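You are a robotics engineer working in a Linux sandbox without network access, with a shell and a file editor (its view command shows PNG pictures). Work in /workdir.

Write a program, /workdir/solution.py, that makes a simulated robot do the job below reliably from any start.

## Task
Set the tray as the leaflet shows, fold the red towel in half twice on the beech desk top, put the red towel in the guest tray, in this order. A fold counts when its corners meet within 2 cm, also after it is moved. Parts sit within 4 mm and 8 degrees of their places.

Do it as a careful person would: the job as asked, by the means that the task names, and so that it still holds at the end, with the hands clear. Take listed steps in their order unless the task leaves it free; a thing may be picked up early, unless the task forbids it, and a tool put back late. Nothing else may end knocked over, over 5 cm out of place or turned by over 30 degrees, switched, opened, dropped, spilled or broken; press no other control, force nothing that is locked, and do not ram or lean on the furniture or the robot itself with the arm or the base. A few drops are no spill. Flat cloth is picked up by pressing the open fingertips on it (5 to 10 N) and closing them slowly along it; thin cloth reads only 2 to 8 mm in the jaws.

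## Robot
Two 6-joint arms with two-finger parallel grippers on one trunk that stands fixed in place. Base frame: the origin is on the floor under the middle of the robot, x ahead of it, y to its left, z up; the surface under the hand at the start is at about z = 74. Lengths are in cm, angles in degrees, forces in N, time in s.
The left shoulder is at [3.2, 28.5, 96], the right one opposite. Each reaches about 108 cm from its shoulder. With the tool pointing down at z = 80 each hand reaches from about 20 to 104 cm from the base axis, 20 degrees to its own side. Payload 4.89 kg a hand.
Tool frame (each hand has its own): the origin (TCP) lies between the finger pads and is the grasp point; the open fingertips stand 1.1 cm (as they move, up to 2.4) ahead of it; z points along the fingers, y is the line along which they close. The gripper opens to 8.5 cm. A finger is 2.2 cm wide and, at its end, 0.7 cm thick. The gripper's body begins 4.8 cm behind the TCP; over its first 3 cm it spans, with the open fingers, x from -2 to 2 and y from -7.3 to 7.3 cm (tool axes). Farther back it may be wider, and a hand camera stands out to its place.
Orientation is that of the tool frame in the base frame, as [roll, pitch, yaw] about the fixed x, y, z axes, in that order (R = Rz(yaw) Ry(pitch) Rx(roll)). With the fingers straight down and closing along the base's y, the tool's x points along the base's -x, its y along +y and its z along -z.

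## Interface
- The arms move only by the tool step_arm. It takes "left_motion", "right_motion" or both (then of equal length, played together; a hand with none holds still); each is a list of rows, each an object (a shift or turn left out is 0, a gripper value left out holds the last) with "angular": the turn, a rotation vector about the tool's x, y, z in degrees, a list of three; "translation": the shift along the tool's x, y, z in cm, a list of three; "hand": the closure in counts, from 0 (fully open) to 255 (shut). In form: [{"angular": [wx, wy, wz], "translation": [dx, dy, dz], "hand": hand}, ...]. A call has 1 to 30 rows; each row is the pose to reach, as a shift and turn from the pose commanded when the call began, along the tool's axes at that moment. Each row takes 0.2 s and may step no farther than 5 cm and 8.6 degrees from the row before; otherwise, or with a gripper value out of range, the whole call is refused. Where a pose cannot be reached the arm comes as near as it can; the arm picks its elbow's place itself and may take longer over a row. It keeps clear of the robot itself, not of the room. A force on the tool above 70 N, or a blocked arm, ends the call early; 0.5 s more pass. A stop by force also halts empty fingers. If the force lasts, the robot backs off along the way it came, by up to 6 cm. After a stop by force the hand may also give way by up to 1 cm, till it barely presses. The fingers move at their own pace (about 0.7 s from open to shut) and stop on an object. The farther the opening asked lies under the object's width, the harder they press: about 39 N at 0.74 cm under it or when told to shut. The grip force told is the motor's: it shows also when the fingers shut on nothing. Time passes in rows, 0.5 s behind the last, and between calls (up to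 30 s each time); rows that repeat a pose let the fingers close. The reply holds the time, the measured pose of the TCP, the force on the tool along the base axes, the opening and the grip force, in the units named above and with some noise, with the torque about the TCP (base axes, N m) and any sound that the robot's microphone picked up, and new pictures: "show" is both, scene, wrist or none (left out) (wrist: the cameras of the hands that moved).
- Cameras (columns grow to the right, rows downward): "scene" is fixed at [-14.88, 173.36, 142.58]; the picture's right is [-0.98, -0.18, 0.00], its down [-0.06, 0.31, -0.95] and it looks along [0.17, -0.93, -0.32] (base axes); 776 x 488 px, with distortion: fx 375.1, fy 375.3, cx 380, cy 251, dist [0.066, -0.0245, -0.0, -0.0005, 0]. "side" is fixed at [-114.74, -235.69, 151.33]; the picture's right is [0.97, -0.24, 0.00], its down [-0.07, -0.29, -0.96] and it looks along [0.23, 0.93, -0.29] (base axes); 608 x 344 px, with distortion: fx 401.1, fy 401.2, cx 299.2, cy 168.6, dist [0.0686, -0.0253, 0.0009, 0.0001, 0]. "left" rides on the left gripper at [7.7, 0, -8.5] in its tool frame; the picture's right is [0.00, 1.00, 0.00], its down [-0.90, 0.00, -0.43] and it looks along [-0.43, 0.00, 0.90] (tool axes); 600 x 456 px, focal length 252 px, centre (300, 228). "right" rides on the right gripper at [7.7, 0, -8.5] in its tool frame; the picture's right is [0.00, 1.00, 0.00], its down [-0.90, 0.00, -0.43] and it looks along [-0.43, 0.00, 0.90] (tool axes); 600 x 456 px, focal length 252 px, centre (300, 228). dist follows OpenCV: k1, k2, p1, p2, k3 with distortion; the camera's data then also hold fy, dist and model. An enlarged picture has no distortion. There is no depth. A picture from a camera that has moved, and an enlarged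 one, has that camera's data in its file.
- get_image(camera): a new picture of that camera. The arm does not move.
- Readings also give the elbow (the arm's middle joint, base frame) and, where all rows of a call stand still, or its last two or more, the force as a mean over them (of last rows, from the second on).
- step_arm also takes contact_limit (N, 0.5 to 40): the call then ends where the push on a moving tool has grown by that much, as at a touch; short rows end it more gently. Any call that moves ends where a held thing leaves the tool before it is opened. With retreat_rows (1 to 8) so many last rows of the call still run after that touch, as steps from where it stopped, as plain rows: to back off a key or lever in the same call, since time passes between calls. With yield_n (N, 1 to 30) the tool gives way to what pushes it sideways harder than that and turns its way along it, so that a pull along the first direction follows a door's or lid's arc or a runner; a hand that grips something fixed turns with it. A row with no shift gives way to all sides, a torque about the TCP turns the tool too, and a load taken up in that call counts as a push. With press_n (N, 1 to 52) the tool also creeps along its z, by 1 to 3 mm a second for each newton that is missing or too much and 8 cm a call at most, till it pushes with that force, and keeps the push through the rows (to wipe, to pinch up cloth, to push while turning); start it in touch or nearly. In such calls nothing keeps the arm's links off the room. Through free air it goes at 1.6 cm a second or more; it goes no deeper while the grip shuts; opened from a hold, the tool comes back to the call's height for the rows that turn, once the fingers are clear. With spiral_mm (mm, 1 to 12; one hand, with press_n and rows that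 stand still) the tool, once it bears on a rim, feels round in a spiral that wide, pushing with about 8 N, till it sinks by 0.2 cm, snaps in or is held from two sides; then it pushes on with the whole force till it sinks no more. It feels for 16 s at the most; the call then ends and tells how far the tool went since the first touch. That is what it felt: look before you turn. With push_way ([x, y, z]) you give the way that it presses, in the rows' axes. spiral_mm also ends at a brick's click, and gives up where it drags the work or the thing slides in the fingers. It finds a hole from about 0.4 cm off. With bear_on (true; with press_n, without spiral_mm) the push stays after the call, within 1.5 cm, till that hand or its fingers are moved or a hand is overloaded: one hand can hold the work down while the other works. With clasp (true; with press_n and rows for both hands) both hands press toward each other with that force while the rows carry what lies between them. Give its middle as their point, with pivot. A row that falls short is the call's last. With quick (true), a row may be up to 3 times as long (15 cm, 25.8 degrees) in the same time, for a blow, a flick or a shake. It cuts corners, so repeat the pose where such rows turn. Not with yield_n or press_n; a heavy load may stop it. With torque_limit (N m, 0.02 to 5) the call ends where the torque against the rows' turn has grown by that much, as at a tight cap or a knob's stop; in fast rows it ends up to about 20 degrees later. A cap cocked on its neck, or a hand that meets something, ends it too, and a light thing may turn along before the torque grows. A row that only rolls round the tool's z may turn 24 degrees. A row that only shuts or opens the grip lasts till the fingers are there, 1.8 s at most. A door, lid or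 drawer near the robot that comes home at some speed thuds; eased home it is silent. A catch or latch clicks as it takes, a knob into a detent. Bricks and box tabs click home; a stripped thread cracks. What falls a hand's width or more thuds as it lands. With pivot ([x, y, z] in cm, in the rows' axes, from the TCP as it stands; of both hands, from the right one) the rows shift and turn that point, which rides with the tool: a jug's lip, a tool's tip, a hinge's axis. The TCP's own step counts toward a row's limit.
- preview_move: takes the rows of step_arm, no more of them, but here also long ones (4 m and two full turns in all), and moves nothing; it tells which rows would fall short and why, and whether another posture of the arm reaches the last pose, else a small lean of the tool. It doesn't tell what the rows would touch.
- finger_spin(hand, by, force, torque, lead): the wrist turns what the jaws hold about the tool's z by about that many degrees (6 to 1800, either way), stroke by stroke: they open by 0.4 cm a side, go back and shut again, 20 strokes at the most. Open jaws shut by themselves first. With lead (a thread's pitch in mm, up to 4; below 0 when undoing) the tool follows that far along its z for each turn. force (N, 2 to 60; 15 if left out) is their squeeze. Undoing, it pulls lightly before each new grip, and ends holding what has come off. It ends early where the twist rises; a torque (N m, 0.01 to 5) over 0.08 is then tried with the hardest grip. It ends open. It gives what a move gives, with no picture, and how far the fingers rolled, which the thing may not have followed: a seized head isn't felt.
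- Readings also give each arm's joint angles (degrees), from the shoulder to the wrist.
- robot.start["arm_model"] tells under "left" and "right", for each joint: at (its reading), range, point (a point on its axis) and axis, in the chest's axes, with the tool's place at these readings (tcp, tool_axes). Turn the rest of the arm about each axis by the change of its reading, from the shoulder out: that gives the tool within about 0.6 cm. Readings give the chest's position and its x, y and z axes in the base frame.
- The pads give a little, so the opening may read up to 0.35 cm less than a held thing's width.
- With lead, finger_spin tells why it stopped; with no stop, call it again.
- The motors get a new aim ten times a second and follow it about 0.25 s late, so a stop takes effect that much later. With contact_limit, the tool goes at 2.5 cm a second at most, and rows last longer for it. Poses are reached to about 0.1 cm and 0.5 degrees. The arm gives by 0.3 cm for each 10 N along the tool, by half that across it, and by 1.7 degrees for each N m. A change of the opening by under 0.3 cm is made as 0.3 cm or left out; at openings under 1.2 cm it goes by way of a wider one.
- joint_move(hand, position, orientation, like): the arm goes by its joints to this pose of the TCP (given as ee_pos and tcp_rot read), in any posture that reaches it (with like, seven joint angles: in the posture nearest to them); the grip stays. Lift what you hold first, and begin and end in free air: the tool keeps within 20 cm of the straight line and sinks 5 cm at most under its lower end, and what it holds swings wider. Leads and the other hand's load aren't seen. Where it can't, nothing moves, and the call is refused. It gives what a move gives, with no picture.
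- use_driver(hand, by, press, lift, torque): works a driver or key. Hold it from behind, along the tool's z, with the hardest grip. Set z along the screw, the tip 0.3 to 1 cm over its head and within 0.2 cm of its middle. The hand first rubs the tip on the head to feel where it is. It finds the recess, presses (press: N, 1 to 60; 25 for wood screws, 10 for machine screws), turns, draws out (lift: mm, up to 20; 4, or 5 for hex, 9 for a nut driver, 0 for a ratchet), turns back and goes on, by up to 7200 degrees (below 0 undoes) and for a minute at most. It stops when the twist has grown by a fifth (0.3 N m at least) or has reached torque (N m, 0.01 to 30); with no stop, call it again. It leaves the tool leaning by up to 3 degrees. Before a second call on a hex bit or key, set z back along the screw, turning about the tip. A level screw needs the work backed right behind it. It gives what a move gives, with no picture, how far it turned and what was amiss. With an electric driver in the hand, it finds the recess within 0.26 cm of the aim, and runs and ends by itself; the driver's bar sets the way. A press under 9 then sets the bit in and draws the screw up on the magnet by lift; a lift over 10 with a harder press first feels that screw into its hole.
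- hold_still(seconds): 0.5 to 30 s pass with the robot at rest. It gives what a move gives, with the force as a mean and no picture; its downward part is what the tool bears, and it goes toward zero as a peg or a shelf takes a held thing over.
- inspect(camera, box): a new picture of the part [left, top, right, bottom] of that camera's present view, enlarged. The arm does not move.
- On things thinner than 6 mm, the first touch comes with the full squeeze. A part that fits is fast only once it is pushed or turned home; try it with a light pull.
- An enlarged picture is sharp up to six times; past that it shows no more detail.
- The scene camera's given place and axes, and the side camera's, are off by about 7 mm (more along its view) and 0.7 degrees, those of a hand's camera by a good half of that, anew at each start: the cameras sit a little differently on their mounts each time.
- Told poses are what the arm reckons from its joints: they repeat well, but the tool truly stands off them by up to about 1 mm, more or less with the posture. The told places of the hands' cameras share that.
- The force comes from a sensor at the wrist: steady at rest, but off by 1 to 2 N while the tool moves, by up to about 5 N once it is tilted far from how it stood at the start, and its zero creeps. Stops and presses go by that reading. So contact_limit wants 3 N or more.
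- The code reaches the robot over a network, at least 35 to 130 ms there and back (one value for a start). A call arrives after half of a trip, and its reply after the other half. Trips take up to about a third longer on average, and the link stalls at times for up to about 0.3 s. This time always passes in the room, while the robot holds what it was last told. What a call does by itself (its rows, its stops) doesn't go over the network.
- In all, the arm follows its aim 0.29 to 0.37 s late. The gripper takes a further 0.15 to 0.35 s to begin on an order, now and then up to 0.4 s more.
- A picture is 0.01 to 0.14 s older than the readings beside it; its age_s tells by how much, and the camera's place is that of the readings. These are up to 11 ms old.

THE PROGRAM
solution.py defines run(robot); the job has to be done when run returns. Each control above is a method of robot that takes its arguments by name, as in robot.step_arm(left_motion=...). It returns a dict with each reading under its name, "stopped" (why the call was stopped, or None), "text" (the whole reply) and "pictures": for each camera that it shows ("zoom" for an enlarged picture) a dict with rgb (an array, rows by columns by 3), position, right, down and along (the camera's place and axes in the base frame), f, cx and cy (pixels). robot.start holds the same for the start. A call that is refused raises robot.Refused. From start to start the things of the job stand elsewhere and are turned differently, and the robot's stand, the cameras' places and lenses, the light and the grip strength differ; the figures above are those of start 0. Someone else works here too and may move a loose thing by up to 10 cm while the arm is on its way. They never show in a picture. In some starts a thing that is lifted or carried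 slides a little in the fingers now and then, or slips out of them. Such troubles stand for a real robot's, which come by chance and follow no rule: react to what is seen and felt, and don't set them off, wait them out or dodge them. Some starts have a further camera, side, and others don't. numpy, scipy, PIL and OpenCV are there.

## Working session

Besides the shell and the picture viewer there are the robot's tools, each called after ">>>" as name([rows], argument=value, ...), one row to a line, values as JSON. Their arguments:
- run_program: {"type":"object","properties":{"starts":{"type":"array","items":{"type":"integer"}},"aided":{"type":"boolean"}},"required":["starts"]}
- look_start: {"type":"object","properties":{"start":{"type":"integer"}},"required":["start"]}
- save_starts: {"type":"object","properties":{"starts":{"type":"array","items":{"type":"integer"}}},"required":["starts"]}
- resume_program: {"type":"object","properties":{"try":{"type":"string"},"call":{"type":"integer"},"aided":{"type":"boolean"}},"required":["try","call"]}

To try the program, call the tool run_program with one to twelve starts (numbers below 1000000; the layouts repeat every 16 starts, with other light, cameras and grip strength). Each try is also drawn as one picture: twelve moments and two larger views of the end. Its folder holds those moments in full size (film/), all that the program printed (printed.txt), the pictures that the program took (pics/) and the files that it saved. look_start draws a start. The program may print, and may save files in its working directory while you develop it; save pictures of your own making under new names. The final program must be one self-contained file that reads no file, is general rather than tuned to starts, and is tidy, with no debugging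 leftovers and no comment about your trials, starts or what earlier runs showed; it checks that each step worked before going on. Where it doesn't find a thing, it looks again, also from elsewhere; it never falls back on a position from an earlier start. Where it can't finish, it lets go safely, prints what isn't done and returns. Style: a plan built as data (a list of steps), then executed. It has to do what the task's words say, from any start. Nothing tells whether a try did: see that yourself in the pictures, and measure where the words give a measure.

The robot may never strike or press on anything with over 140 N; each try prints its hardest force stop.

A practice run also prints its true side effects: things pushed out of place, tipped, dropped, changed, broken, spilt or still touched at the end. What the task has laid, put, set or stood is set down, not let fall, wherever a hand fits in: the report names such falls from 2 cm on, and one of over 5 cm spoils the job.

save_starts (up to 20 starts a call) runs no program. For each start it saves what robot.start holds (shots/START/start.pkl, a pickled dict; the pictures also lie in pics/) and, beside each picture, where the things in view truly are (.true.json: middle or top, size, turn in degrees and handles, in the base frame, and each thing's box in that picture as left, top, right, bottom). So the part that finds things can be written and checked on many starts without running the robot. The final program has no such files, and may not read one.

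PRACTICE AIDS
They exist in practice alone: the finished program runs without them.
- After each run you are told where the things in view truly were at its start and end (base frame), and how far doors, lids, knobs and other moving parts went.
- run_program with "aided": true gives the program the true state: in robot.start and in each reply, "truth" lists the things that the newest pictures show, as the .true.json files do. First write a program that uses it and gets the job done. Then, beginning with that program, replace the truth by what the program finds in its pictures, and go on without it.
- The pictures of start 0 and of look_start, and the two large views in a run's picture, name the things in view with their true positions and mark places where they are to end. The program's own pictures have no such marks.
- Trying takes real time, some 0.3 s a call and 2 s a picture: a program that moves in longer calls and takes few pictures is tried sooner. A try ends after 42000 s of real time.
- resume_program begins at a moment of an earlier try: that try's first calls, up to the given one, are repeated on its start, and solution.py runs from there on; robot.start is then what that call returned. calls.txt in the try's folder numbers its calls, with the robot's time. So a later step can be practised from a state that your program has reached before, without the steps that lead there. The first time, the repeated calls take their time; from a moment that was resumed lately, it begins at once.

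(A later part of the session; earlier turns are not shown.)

View /workdir/view/a.png

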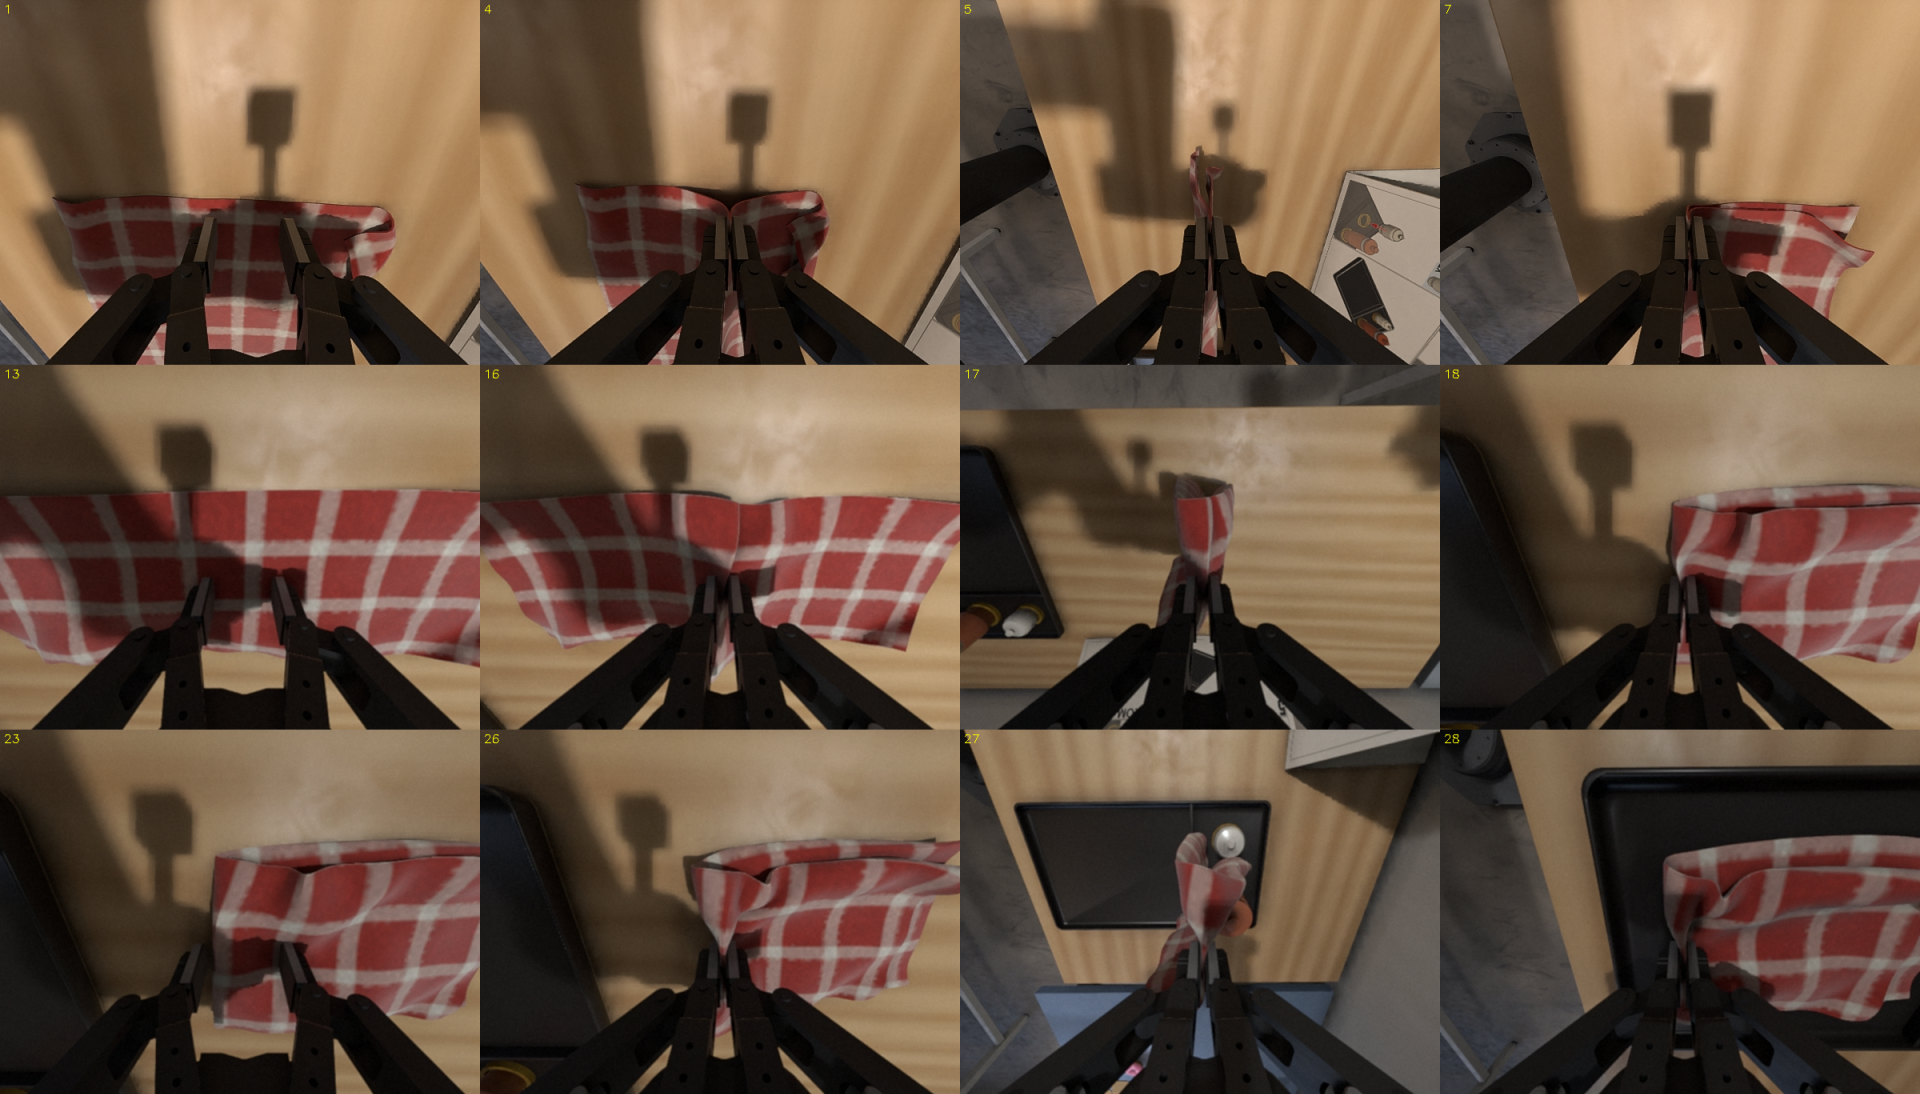

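```bash
cd /workdir && ls -la . src dev runs && cat build.py
```

```text
.:
total 100
drwxr-xr-x  9 agent agent  4096 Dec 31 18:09 .
drwxr-xr-x 22 root  root   4096 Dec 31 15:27 ..
-rw-r--r--  1 agent agent   480 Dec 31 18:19 build.py
drwxr-xr-x  3 agent agent  4096 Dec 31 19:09 dev
-rw-r--r--  1 agent agent   790 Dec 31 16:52 mont.py
drwxr-xr-x  2 agent agent  4096 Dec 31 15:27 pics
drwxr-xr-x 32 agent agent  4096 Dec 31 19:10 runs
drwxr-xr-x 18 agent agent  4096 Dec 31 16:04 shots
-rw-r--r--  1 agent agent 45166 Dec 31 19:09 solution.py
drwxr-xr-x  2 agent agent  4096 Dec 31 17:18 src
drwxr-xr-x  3 agent agent  4096 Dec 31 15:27 start0
-rw-r--r--  1 agent agent   628 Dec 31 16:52 truths.py
drwxr-xr-x  2 agent agent  4096 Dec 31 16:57 view

dev:
total 144
drwxr-xr-x 3 agent agent  4096 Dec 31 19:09 .
drwxr-xr-x 9 agent agent  4096 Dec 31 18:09 ..
drwxr-xr-x 2 agent agent  4096 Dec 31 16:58 __pycache__
-rw-r--r-- 1 agent agent  2897 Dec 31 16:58 base.py
-rw-r--r-- 1 agent agent  4659 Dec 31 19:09 common.py
-rw-r--r-- 1 agent agent  1804 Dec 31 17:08 debug.py
-rw-r--r-- 1 agent agent  1423 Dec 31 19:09 e_f1.py
-rw-r--r-- 1 agent agent   955 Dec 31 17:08 e_survey.py
-rw-r--r-- 1 agent agent  2447 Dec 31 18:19 e_t1.py
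-rw-r--r-- 1 agent agent  2173 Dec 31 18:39 e_t2.py
-rw-r--r-- 1 agent agent    37 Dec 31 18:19 e_tray.py
-rw-r--r-- 1 agent agent 37274 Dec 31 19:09 lib.py
-rw-r--r-- 1 agent agent   634 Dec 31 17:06 pics.py
-rw-r--r-- 1 agent agent  1386 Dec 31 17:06 prof.py
-rw-r--r-- 1 agent agent  1048 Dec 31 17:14 t1.py
-rw-r--r-- 1 agent agent   605 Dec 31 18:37 t10.py
-rw-r--r-- 1 agent agent  1476 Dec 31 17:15 t2.py
-rw-r--r-- 1 agent agent  1998 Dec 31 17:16 t3.py
-rw-r--r-- 1 agent agent   516 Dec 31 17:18 t4.py
-rw-r--r-- 1 agent agent   737 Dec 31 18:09 t5.py
-rw-r--r-- 1 agent agent  1115 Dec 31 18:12 t6.py
-rw-r--r-- 1 agent agent  1452 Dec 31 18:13 t7.py
-rw-r--r-- 1 agent agent  1709 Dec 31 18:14 t8.py
-rw-r--r-- 1 agent agent   356 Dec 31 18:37 t9.py
-rw-r--r-- 1 agent agent  1641 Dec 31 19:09 util.py
-rw-r--r-- 1 agent agent   627 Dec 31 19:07 zooms.py

runs:
total 128
drwxr-xr-x 32 agent agent 4096 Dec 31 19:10 .
drwxr-xr-x  9 agent agent 4096 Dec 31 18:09 ..
drwxr-xr-x  4 agent agent 4096 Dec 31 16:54 002_start0
drwxr-xr-x  4 agent agent 4096 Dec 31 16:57 003_start0
drwxr-xr-x  4 agent agent 4096 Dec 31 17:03 004_start0
drwxr-xr-x  4 agent agent 4096 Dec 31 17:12 005_start1
drwxr-xr-x  4 agent agent 4096 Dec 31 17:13 005_start14
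drwxr-xr-x  4 agent agent 4096 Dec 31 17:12 005_start15
drwxr-xr-x  4 agent agent 4096 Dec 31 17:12 005_start2
drwxr-xr-x  4 agent agent 4096 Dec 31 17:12 005_start3
drwxr-xr-x  4 agent agent 4096 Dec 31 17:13 005_start5
drwxr-xr-x  4 agent agent 4096 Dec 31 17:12 005_start6
drwxr-xr-x  4 agent agent 4096 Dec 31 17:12 005_start9
drwxr-xr-x  4 agent agent 4096 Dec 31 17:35 006_start0
drwxr-xr-x  4 agent agent 4096 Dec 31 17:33 006_start14
drwxr-xr-x  4 agent agent 4096 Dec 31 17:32 006_start15
drwxr-xr-x  4 agent agent 4096 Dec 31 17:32 006_start2
drwxr-xr-x  4 agent agent 4096 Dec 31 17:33 006_start5
drwxr-xr-x  4 agent agent 4096 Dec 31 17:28 006_start6
drwxr-xr-x  4 agent agent 4096 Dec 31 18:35 007_start17
drwxr-xr-x  4 agent agent 4096 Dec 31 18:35 007_start19
drwxr-xr-x  4 agent agent 4096 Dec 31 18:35 007_start20
drwxr-xr-x  4 agent agent 4096 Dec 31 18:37 007_start23
drwxr-xr-x  4 agent agent 4096 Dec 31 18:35 007_start24
drwxr-xr-x  4 agent agent 4096 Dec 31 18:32 007_start26
drwxr-xr-x  4 agent agent 4096 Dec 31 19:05 008_start16
drwxr-xr-x  4 agent agent 4096 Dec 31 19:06 008_start18
drwxr-xr-x  4 agent agent 4096 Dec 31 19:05 008_start21
drwxr-xr-x  4 agent agent 4096 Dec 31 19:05 008_start22
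drwxr-xr-x  4 agent agent 4096 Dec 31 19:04 008_start27
drwxr-xr-x  4 agent agent 4096 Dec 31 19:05 008_start29
drwxr-xr-x  4 agent agent 4096 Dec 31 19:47 009_start18

src:
total 56
drwxr-xr-x 2 agent agent  4096 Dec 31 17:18 .
drwxr-xr-x 9 agent agent  4096 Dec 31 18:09 ..
-rw-r--r-- 1 agent agent   764 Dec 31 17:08 a_head.py
-rw-r--r-- 1 agent agent  7137 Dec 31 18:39 b_motion.py
-rw-r--r-- 1 agent agent 12361 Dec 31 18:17 c_vision.py
-rw-r--r-- 1 agent agent  5505 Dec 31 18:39 d_bench.py
-rw-r--r-- 1 agent agent 11507 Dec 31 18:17 e_tray.py
"""usage: build.py [experiment file]: joins src/*.py (plus dev/debug.py and the experiment) into solution.py"""
import sys,glob
code=''.join(open(f).read() for f in sorted(glob.glob('/workdir/src/*.py')))
open('/workdir/dev/lib.py','w').write(code)
if len(sys.argv)>1:
    code+='\n\n'+open('/workdir/dev/debug.py').read()+'\n\n'+open('/workdir/dev/common.py').read()+'\n\n'+open(sys.argv[1]).read()
compile(code,'solution.py','exec')
open('/workdir/solution.py','w').write(code)
```

```bash
cd /workdir && cat src/a_head.py src/b_motion.py
```

```text
"""Set the guest tea tray, fold the red towel twice and lay it in the tray.

Lengths are in cm and angles in degrees, in the robot's base frame.  A hand's pose is the
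6-vector (x, y, z, yaw, lean x, lean y): at yaw 0 the hand camera looks along +x and the jaws
close along y; the lean is the way the fingers point off the vertical, its length the angle.
"""
import itertools
from dataclasses import dataclass

import cv2
import numpy as np
from scipy import ndimage, optimize
from scipy.spatial.transform import Rotation

HANDS = ("left", "right")
SIDE = {"left": 1.0, "right": -1.0}
UP = np.array([0.0, 0.0, 1.0])
TOOL_DOWN = np.diag([-1.0, 1.0, -1.0])
DESK_GUESS = 74.0
OPEN = 8.5
YAW_LIMIT = 125.0


class Trouble(Exception):
    """A step did not work out."""


# ---------------------------------------------------------------- geometry

def unit(vector):
    return np.asarray(vector, float) / max(np.linalg.norm(vector), 1e-9)


def heading(angle):
    return np.array([np.cos(np.radians(angle)), np.sin(np.radians(angle))])


def bearing(vector):
    return float(np.degrees(np.arctan2(vector[1], vector[0])))


def wrap(angle, period=360.0):
    return (angle + period / 2) % period - period / 2


def across(vector):
    return np.array([-vector[1], vector[0]])


def gap(a, b):
    return float(np.linalg.norm(np.asarray(a)[:2] - np.asarray(b)[:2]))


def pose_at(xy, z, yaw=0.0, lean=(0.0, 0.0)):
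    return np.array([xy[0], xy[1], z, yaw, lean[0], lean[1]], float)


def shifted(pose, xy=(0.0, 0.0), z=0.0):
    return pose + np.array([xy[0], xy[1], z, 0.0, 0.0, 0.0])


def swing(lean):
    return Rotation.from_rotvec([lean[1], -lean[0], 0.0], degrees=True).as_matrix()


def axes_of(pose):
    return swing(pose[4:]) @ Rotation.from_euler("z", pose[3], degrees=True).as_matrix() @ TOOL_DOWN


def tip_length(opening):
    """How far the fingertips stand ahead of the TCP at this opening."""
    return float(np.interp(opening, [0.0, 2.0, 4.5, 5.8, 7.0, 8.5], [2.45, 2.42, 2.2, 1.98, 1.68, 1.1]))


def tip_pose(xy, z, opening, yaw=0.0, lean=(0.0, 0.0)):
    """The pose that puts the point between the fingertips at this place."""
    pose = pose_at(xy, z, yaw, lean)
    pose[:3] -= tip_length(opening) * axes_of(pose)[:, 2]
    return pose


# ---------------------------------------------------------------- the arms

class Arms:
    """Moves the hands along paths of poses and keeps the newest readings."""

    STILL = {"translation": [0.0, 0.0, 0.0], "angular": [0.0, 0.0, 0.0]}

    def __init__(self, robot):
        self.robot = robot
        self.reply = robot.start
        self.halt = None
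        self.aim = dict.fromkeys(HANDS, np.zeros(6))
        self.aim = {hand: self.measured(hand) for hand in HANDS}
        self.links = {hand: self._links(hand) for hand in HANDS}

    def _links(self, hand):
        model = self.robot.start["arm_model"][hand]
        point, axis = np.array(model["point"]), np.array(model["axis"])
        tcp, along = np.array(model["tcp"]), np.array(model["tool_axes"])[2]
        hinge = unit(axis[1])
        wrist = (tcp - point[5]) @ along
        centre = tcp - wrist * along

        def span(a, b):
            return np.linalg.norm(np.cross(a - b, hinge))

        return {"shoulder": point[0] + self.robot.start["chest position"], "wrist": wrist,
                "aside": (centre - point[0]) @ hinge, "offset": span(centre, point[4]),
                "length": span(point[3], point[1]) + span(point[4], point[3])}

    def spare_reach(self, hand, pose):
        """How much longer the arm could stretch at this pose."""
        link, along = self.links[hand], axes_of(pose)[:, 2]
        centre = pose[:3] - link["wrist"] * along - link["shoulder"]
        turn = bearing(centre) - np.degrees(np.arcsin(link["aside"] / np.linalg.norm(centre[:2])))
        hinge = np.append(across(heading(turn)), 0.0)
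        elbow_end = centre - link["offset"] * unit(np.cross(along, hinge))
        return link["length"] - np.linalg.norm(np.cross(elbow_end, hinge))

    def reaching(self, hand, xy, z, yaw, opening=0.0, lean=(0.0, 0.0)):
        """The pose with the fingertips at this place, leaning outward no more than the reach asks for."""
        outward = unit(np.asarray(xy)[:2] - self.links[hand]["shoulder"][:2])
        for angle in np.arange(0.0, 50.0, 2.0):
            pose = tip_pose(xy, z, opening, yaw, np.asarray(lean) + angle * outward)
            if self.spare_reach(hand, pose) > 2.0:
                break
        return pose

    def measured(self, hand):
        axes = Rotation.from_euler("xyz", self.reply[hand + "_tcp_rot"], degrees=True).as_matrix()
        lean = unit(axes[:2, 2]) * np.degrees(np.arccos(np.clip(-axes[2, 2], -1.0, 1.0)))
        yaw, near = bearing((swing(lean).T @ axes @ TOOL_DOWN)[:, 0]), self.aim[hand][3]
        point = self.reply[hand + "_ee_pos"]
        return pose_at(point, point[2], near + wrap(yaw - near), lean)

    def pose(self, hand):
        """The pose that the hand was last told to hold."""
        return self.aim[hand].copy()

    def force(self, hand):
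        return np.array(self.reply[hand + "_force"], float)

    def opening(self, hand):
        return float(self.reply[hand + "_opening"])

    def _step(self, rows, **options):
        self.reply = self.robot.step_arm(**{hand + "_motion": r for hand, r in rows.items()}, **options)
        errors = {hand: self.measured(hand) - self.aim[hand] for hand in rows}
        short = "press_n" not in options and any(np.linalg.norm(error[:3]) > 1.0 for error in errors.values())
        self.halt = self.reply["stopped"] or ("it fell short" if short else None)
        for hand, error in errors.items():
            self.aim[hand] = self.aim[hand] + (1.0 if self.halt or "press_n" in options else 0.25) * error
        return bool(self.halt)

    @staticmethod
    def _counts(opening):
        return int(np.clip(round(255 * (1 - opening / OPEN)), 0, 255))

    def move(self, paths, step=4.5, opening=None, **options):
        """Play equally long lists of poses together.  Returns True if the move was stopped."""
        paths = {hand: np.vstack([self.pose(hand), path]) for hand, path in paths.items()}
        legs = np.array([np.diff(path, axis=0) for path in paths.values()])
        shift = np.linalg.norm(legs[..., :3], axis=2) / step
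        turn = np.hypot(legs[..., 3], np.linalg.norm(legs[..., 4:], axis=2)) / 7.5
        clock = np.append(0.0, np.cumsum(np.maximum(shift, turn).max(axis=0) + 1e-6))
        ticks = np.linspace(0.0, clock[-1], int(np.ceil(clock[-1])) + 1)[1:]
        if "contact_limit" not in options:
            ticks = np.append(ticks[:-1], clock[-1] - np.array([0.25 * ticks[0], 0.0]))
        for part in np.array_split(ticks, int(np.ceil(len(ticks) / 30))):
            rows = {}
            for hand, path in paths.items():
                poses = np.array([np.interp(part, clock, column) for column in path.T]).T
                rows[hand] = [self._row(self.aim[hand], pose, opening) for pose in poses]
                self.aim[hand] = poses[-1]
            if self._step(rows, **options):
                return True
        return False

    def _row(self, start, pose, opening):
        axes = axes_of(start)
        turn = Rotation.from_matrix(axes.T @ axes_of(pose)).as_rotvec(degrees=True)
        row = {"translation": (axes.T @ (pose - start)[:3]).tolist(), "angular": turn.tolist()}
        return row if opening is None else dict(row, hand=self._counts(opening))

    def grip(self, hands, *openings, **options):
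        """Take the jaws through these openings with the hands at rest."""
        rows = [dict(self.STILL, hand=self._counts(opening)) for opening in openings]
        return self._step({hand: rows for hand in hands}, **options)

    def rest(self, hands, rows=2, **options):
        return self._step({hand: [self.STILL] * rows for hand in hands}, **options)
```

```bash
cd /workdir && cat src/c_vision.py src/d_bench.py
```

```text
# ---------------------------------------------------------------- pictures

CELL = 0.25
WORK_X = np.arange(50.0, 112.0, CELL)
WORK_Y = np.arange(-66.0, 66.0, CELL)


def plane(xs, ys, z):
    """A level grid of points: its rows run along x, its columns along y."""
    x, y = np.meshgrid(xs, ys, indexing="ij")
    return np.stack([x, y, np.full_like(x, z)], axis=-1)


def sample(image, pixels):
    pixels = np.asarray(pixels, np.float32)
    return cv2.remap(image, pixels[..., 0], pixels[..., 1], cv2.INTER_LINEAR, borderMode=cv2.BORDER_REPLICATE)


def ramp(value, low, high):
    return np.clip((value - low) / (high - low), 0.0, 1.0)


class Camera:
    """What is known of a hand camera: its error on the mount, and the desk's tint as it sees it."""

    def __init__(self):
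        self.mount = np.zeros(6)
        self.tint = None


class View:
    """One picture of a hand camera."""

    def __init__(self, picture, camera, opening):
        self.camera, self.opening = camera, opening
        self.told_eye = np.array(picture["position"], float)
        told = np.array([picture["right"], picture["down"], picture["along"]], float).T
        self.told_axes = Rotation.from_matrix(told).as_matrix()
        self.focal = float(picture["f"])
        self.centre = np.array([picture["cx"], picture["cy"]], float) - 0.5
        self.tone = np.log(cv2.GaussianBlur(picture["rgb"].astype(np.float32), (0, 0), 0.8) + 6.0)
        self.size = np.array(self.tone.shape[1::-1])

    @property
    def eye(self):
        return self.told_eye + self.told_axes @ self.camera.mount[:3]

    @property
    def axes(self):
        return self.told_axes @ Rotation.from_rotvec(self.camera.mount[3:], degrees=True).as_matrix()

    def project(self, points):
        local = (points - self.eye) @ self.axes
        return self.centre + self.focal * local[..., :2] / np.maximum(local[..., 2:], 0.1)

    def sees(self, points):
        """Whether these points lie in the picture and clear of the hand's own fingers."""
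        pixels, slit = self.project(points), self.opening / 2
        aside, down = np.moveaxis((pixels - self.centre) / self.focal, -1, 0)
        depth = np.minimum((points - self.eye) @ self.axes[:, 2], 15.0)
        between = (np.abs(aside) * depth < slit - 0.15) & (down < 0.62)
        beside = (np.abs(aside) > 0.15 * slit + 0.1) & (down < 0.3)
        inside = np.all((pixels > 1) & (pixels < self.size - 2), axis=-1) & (depth > 1.0)
        return inside & ((down < 0.1) | between | beside)

    def chroma(self):
        return np.stack([self.tone[..., 0] - self.tone[..., 1], self.tone[..., 2] - self.tone[..., 1]], axis=-1)

    def learn_tint(self, desk):
        grid = plane(np.arange(62.0, 92.0), np.arange(-25.0, 45.0), desk)
        self.camera.tint = np.median(sample(self.chroma(), self.project(grid))[self.sees(grid)], axis=0)

    def colour(self, name):
        """How much each pixel looks like a material, from 0 to 1, whatever the shadows."""
        red, blue = np.moveaxis(self.chroma() - self.camera.tint, -1, 0)
        if name == "clay":
            return ramp(red, 0.08, 0.22)
        if name == "grey":
            return ramp(blue - red, 0.15, 0.42)
        if name == "gold":
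            return ramp(-blue, -0.2, 0.4)
        if name == "wood":
            return (1 - ramp(np.abs(blue - red), 0.15, 0.25)) * (1 - ramp(red + 0.65 * blue, 0.08, 0.16))
        return ramp(red + 0.65 * blue, 0.05, 0.15) * ramp(blue + 0.25 * red, 0.06, 0.16)


# ---------------------------------------------------------------- round things

@dataclass(frozen=True)
class Round:
    """A turned shape.  Heights count from its foot."""

    name: str
    colour: str
    face: tuple          # inner radius, outer radius and height of its face as seen from above
    edges: tuple         # radius and height of each sharp circle
    height: float
    profile: tuple = ()  # radius and height of the circles that make its silhouette
    width: float = 0.0   # where the jaws take it
    tips: float = 0.0    # height of the fingertips there


CUP = Round("clay cup", "clay", (0.0, 2.9, 7.2), ((2.89, 7.2), (2.5, 7.14)), 7.2,
            ((2.0, 0.0), (2.8, 1.95), (2.89, 7.2)), 5.8, 4.0)
STRAINER = Round("tea strainer", "grey", (0.0, 2.9, 4.9), ((2.93, 4.8), (2.18, 4.7)), 4.9,
                 ((2.0, 0.05), (2.93, 4.8)), 5.8, 4.15)
LID = Round("clay lid", "clay", (0.0, 2.9, 1.1), ((2.89, 1.13), (1.0, 2.84)), 3.0, ((2.87, 0.83), (2.89, 1.13)), 2.0, 1.45)
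POT = Round("sugar pot", "grey", (0.0, 2.2, 3.8), ((1.93, 4.25),), 5.6,
            ((1.63, 0.0), (2.18, 1.35), (2.22, 3.0), (1.93, 4.25), (0.4, 5.57)), 4.4, 1.9)
BIG_RING = Round("large ring", "gold", (2.17, 2.97, 0.75), ((2.97, 0.77), (2.17, 0.5)), 0.8)
SMALL_RING = Round("small ring", "gold", (1.75, 2.48, 0.75), ((2.48, 0.77), (1.75, 0.5)), 0.8)
PARTS = (CUP, STRAINER, LID, POT)
RINGS = (BIG_RING, SMALL_RING)
TRAY_FLOOR = 0.5
LEVEL = np.eye(5)[:2]


def spot(shape, views, foot, near=None, within=3.0, taken=()):
    """Where the shape's face stands out best from its surroundings, and how well (0 to 1)."""
    xs, ys = WORK_X, WORK_Y
    if near is not None:
        xs, ys = (c + np.arange(-within - 4.5, within + 4.6, CELL) for c in near[:2])
    inner, outer, height = shape.face
    radius = np.hypot(*np.mgrid[-17:18, -17:18]) * CELL
    face = (radius >= inner) & (radius <= outer - 0.1)
    around = (radius < inner - 0.3) | (radius > outer + 0.3) & (radius < outer + 1.1)
    grid = plane(xs, ys, foot + height)
    total, weight = np.zeros(grid.shape[:2]), np.zeros(grid.shape[:2])
    for view in views:
        seen = view.sees(grid).astype(np.float32)
        value = sample(view.colour(shape.colour), view.project(grid)) * seen
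        kernels = [(k / k.sum()).astype(np.float32) for k in (face, around)]
        shares = [cv2.filter2D(seen, -1, k, borderType=cv2.BORDER_CONSTANT) for k in kernels]
        means = [cv2.filter2D(value, -1, k) / np.maximum(s, 0.05) for k, s in zip(kernels, shares)]
        trust = ramp(shares[0], 0.5, 0.9) * ramp(shares[1], 0.2, 0.6)
        total += trust * (means[0] - means[1])
        weight += trust
    score = total / np.maximum(weight, max(1.0, 0.6 * len(views)))
    if near is not None:
        score[np.linalg.norm(grid[..., :2] - near[:2], axis=-1) > within] = -1.0
    for other in taken:
        score[np.linalg.norm(grid[..., :2] - other[:2], axis=-1) < 4.4] = -1.0
    best = np.unravel_index(np.argmax(score), score.shape)
    return np.append(grid[best][:2], foot), float(score[best])


def spot_all(shapes, views, foot, taken=()):
    """Find look-alike shapes together, each at a place of its own: {shape: (foot, score)}."""
    def in_order(order):
        found = {}
        for shape in order:
            found[shape] = spot(shape, views, foot, taken=[*taken, *(place for place, _ in found.values())])
        return found

    return max(map(in_order, itertools.permutations(shapes)), key=lambda f: sum(score for _, score in f.values()))


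def posed(points, state):
    """Points of a shape in the base frame.  Its state is its foot and its tilt, five numbers."""
    return state[:3] + points @ swing(state[3:]).T


def circles(radii_and_heights, count):
    angle = np.linspace(0.0, 2 * np.pi, count, endpoint=False)
    radial = np.stack([np.cos(angle), np.sin(angle), 0 * angle], axis=-1)
    return np.vstack([radius * radial + height * UP for radius, height in radii_and_heights])


def outline(shape, view, state):
    """Points of the shape that show as edges, with their pixels and the edges' normals there."""
    points = circles(shape.edges, 48)
    if shape.profile:
        skin = circles(shape.profile, 180)
        outermost = np.argmax(view.project(posed(skin, state)) @ circles([(1.0, 0.0)], 64)[:, :2].T, axis=0)
        points = np.vstack([points, skin[outermost]])
    pixels = view.project(posed(points, state))
    along = view.project(posed(points + 0.02 * np.cross(UP, points), state)) - pixels
    normals = np.stack([along[:, 1], -along[:, 0]], axis=-1)
    return points, pixels, normals / np.linalg.norm(normals, axis=1, keepdims=True)


def snap(shape, view, state, changes):
    """Among these changes of the state, the one that lays the outline best on the picture's edges."""
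    points, _, normals = outline(shape, view, state)
    placed = posed(points, state)
    seen = view.sees(placed)
    if seen.sum() < 8:
        return changes[0] * 0.0
    placed, normals = placed[seen], normals[seen]
    turns = np.radians(changes[:, [4, 3, 3]] * [1.0, -1.0, 0.0])
    pixels = view.project(placed + changes[:, None, :3] + np.cross(turns[:, None], placed - state[:3]))
    contrast = np.linalg.norm(sample(view.tone, pixels + normals) - sample(view.tone, pixels - normals), axis=-1)
    cost = 0.02 * np.linalg.norm(changes[:, :3], axis=1) + 0.002 * np.linalg.norm(changes[:, 3:], axis=1)
    return changes[np.argmax(np.sqrt(np.minimum(contrast, 0.6)).mean(axis=1) - cost)]


def trace(shape, view, state):
    """The picture's edges next to the outline (points on the shape, pixels, normals), and its size."""
    points, pixels, normals = outline(shape, view, state)
    reach = np.clip(0.16 * view.focal / np.linalg.norm(state[:3] + shape.height * UP - view.eye), 1.8, 4.0)
    steps = np.linspace(-reach, reach, 17)
    line = pixels[:, None] + steps[None, :, None] * normals[:, None]
    half = 0.7 * normals[:, None]
    contrast = np.linalg.norm(sample(view.tone, line + half) - sample(view.tone, line - half), axis=-1)
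    peak = contrast.argmax(axis=1)
    keep = view.sees(posed(points, state)) & (peak > 0) & (peak < len(steps) - 1) & (contrast.max(axis=1) > 0.04)
    return (points[keep], line[np.arange(len(peak)), peak][keep], normals[keep]), len(points)


def misfit(view, traced, state):
    points, pixels, normals = traced
    return np.sum((view.project(posed(points, state)) - pixels) * normals, axis=1)


def upright(foot):
    return np.append(foot, [0.0, 0.0])


def measure(shape, view, state, reach=0.8, ways=LEVEL):
    """Fit the shape to one picture: its new state, and the share of its outline that agrees.

    It is sought along the given ways of changing the state, and then fitted along these and level.
    """
    ticks = np.linspace(-reach, reach, 2 * int(round(reach / (0.05 * len(ways)))) + 1)
    start, free = state, np.vstack([LEVEL, ways[np.any(ways[:, 2:], axis=1)]])
    state = state + snap(shape, view, state, np.array(list(itertools.product(ticks, repeat=len(ways)))) @ ways)
    for _ in range(3):
        traced, count = trace(shape, view, state)
        if len(traced[0]) < 12:
            return start, 0.0

        def errors(values):
            changed = state + values @ free
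            return np.append(misfit(view, traced, changed), (changed - start)[2:] * [2.0, 0.2, 0.2])

        state = state + optimize.least_squares(errors, np.zeros(len(free)), loss="cauchy", f_scale=0.5).x @ free
    return state, np.sum(np.abs(misfit(view, traced, state)) < 0.9) / count


def calibrate(views, places):
    """Adjust the cameras' mounts and the places of the shapes till all views agree."""
    cameras = list(dict.fromkeys(view.camera for view in views))
    shapes = list(places)
    for reach in (1.2, 0.3):
        sightings = []
        for view, shape in itertools.product(views, shapes):
            state, share = measure(shape, view, upright(places[shape]), reach)
            if share > 0.4:
                sightings.append((view, shape, trace(shape, view, state)[0]))
        start = np.array([places[shape][:2] for shape in shapes])

        def errors(values):
            mounts, shifts = values[:6 * len(cameras)].reshape(-1, 6), values[6 * len(cameras):].reshape(-1, 2)
            for camera, mount in zip(cameras, mounts):
                camera.mount = mount.copy()
            for shape, xy in zip(shapes, start + shifts):
                places[shape] = np.append(xy, places[shape][2])
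            fits = [misfit(view, traced, upright(places[shape])) for view, shape, traced in sightings]
            return np.concatenate(fits + [(mounts * [3.0, 3.0, 1.2, 3.0, 3.0, 3.0]).ravel(), 0.1 * shifts.ravel()])

        values = np.concatenate([camera.mount for camera in cameras] + [0.0 * start.ravel()])
        errors(optimize.least_squares(errors, values, loss="soft_l1", f_scale=0.7).x)


# ---------------------------------------------------------------- the work place

class Bench:
    """The robot at the desk, with all that it has found out about the place."""

    def __init__(self, robot):
        self.robot = robot
        self.arms = Arms(robot)
        self.cameras = {hand: Camera() for hand in HANDS}
        self.desk = DESK_GUESS
        self.places = {}
        self.seated = []
        self.wood = None

    def shown(self, hand):
        """The picture that came with the last move."""
        return View(self.arms.reply["pictures"][hand], self.cameras[hand], self.arms.opening(hand))

    def look(self, hand):
        picture = self.robot.get_image(camera=hand)["pictures"][hand]
        return View(picture, self.cameras[hand], self.arms.opening(hand))

    def go(self, hand, *poses, **options):
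        if self.arms.move({hand: list(poses)}, **options):
            raise Trouble(f"the {hand} hand was stopped: {self.arms.halt}")

    def go_both(self, paths, **options):
        if self.arms.move(paths, **options):
            raise Trouble(f"the hands were stopped: {self.arms.halt}")

    def raised(self, hand, height):
        pose = self.arms.pose(hand)
        pose[2] = max(pose[2], self.desk + height)
        return self.within_reach(hand, pose)

    def within_reach(self, hand, pose, spare=1.5):
        """The pose, drawn in toward the shoulder as far as the arm needs."""
        inward = unit(self.arms.links[hand]["shoulder"][:2] - pose[:2])
        while self.arms.spare_reach(hand, pose) < spare:
            pose = shifted(pose, 0.5 * inward)
        return pose

    def view_from(self, hand, xy, height, yaw=0.0):
        pose = self.within_reach(hand, pose_at(xy, self.desk + height, yaw))
        self.go(hand, self.raised(hand, min(height, 16.0)), pose, opening=OPEN, show="wrist")
        return self.shown(hand)

    def overview(self):
        """Both hands look down on the whole desk."""
        paths = {hand: [self.raised(hand, 16.0), pose_at((77.0, 23.0 * SIDE[hand]), self.desk + 42.0)] for hand in HANDS}
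        self.go_both(paths, opening=OPEN, show="wrist")
        views = [self.shown(hand) for hand in HANDS]
        for view in views:
            view.learn_tint(self.desk)
        self.wood = bare_wood(views, self.desk)
        return views

    def parked(self, hand):
        return pose_at((62.0, 42.0 * SIDE[hand]), self.desk + 28.0)

    def clearance(self):
        """For each cell of the work area, how far it is to the end of the bare desk top."""
        return ndimage.distance_transform_edt(np.pad(self.wood, 1))[1:-1, 1:-1] * CELL


def bare_wood(views, desk):
    """The cells of the work area where some view shows bare desk top."""
    grid = plane(WORK_X, WORK_Y, desk)
    wood = np.zeros(grid.shape[:2], bool)
    for view in views:
        wood |= view.sees(grid) & (sample(view.colour("wood"), view.project(grid)) > 0.5)
    return ndimage.binary_opening(wood, iterations=3)


def find_things(views, desk):
    found = {}
    for shapes, foot in (((CUP, LID), desk), ((STRAINER, POT), desk), (RINGS, desk + TRAY_FLOOR)):
        found.update(spot_all(shapes, views, foot, taken=[place for place, _ in found.values()]))
    return {shape: place for shape, (place, score) in found.items() if score > 0.3}


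def feel_desk(bench):
    """Touch a bare spot of the desk with the open fingertips."""
    arms, grid = bench.arms, plane(WORK_X, WORK_Y, 0.0)
    room = np.minimum(bench.clearance(), 8.0)
    for place in bench.places.values():
        room = np.minimum(room, np.linalg.norm(grid[..., :2] - place[:2], axis=-1) - 3.0)
    room -= 0.1 * np.linalg.norm(grid[..., :2] - (70.0, -12.0), axis=-1)
    xy = grid[np.unravel_index(np.argmax(room), room.shape)][:2]
    bench.go("right", *(tip_pose(xy, bench.desk + height, OPEN) for height in (10.0, 2.0)))
    if arms.move({"right": [tip_pose(xy, bench.desk - 2.0, OPEN)]}, step=0.25, contact_limit=4.0):
        arms.rest(["right"])
        give = 0.03 * max(arms.reply["right_force"][2], 0.0)
        bench.desk = arms.measured("right")[2] - tip_length(OPEN) + 0.3 * give
    bench.go("right", bench.raised("right", 14.0))


def survey(bench):
    """Find the parts and the rings from several sides, and calibrate the hand cameras on them."""
    views = bench.overview()
    for xy in ((70.0, -38.0), (80.0, -8.0), (62.0, -20.0), None):
        bench.places = find_things(views, bench.desk)
        missing = [shape.name for shape in PARTS + RINGS if shape not in bench.places]
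        if not missing:
            break
        if xy is None:
            raise Trouble("not found: " + ", ".join(missing))
        views.append(bench.view_from("right", xy, 34.0))
    feel_desk(bench)
    parts, rings = (np.mean([bench.places[shape][:2] for shape in group], axis=0) for group in (PARTS, RINGS))
    views += [bench.view_from("right", parts, height, yaw) for height, yaw in ((19.0, 70.0), (21.0, -70.0))]
    ring_view = bench.view_from("right", rings + (-4.0, 2.0), 16.0, -10.0)
    bench.go("right", bench.parked("right"))
    views += [bench.view_from("left", parts + (-3.0, 7.0), height, yaw) for height, yaw in ((19.0, -90.0), (21.0, 40.0))]
    bench.go("left", bench.parked("left"))
    bench.places.update(find_things(views, bench.desk))
    for ring, (place, score) in spot_all(RINGS, [ring_view], bench.desk + TRAY_FLOOR).items():
        if score > 0.3:
            bench.places[ring] = place
    calibrate(views + [ring_view], bench.places)
```

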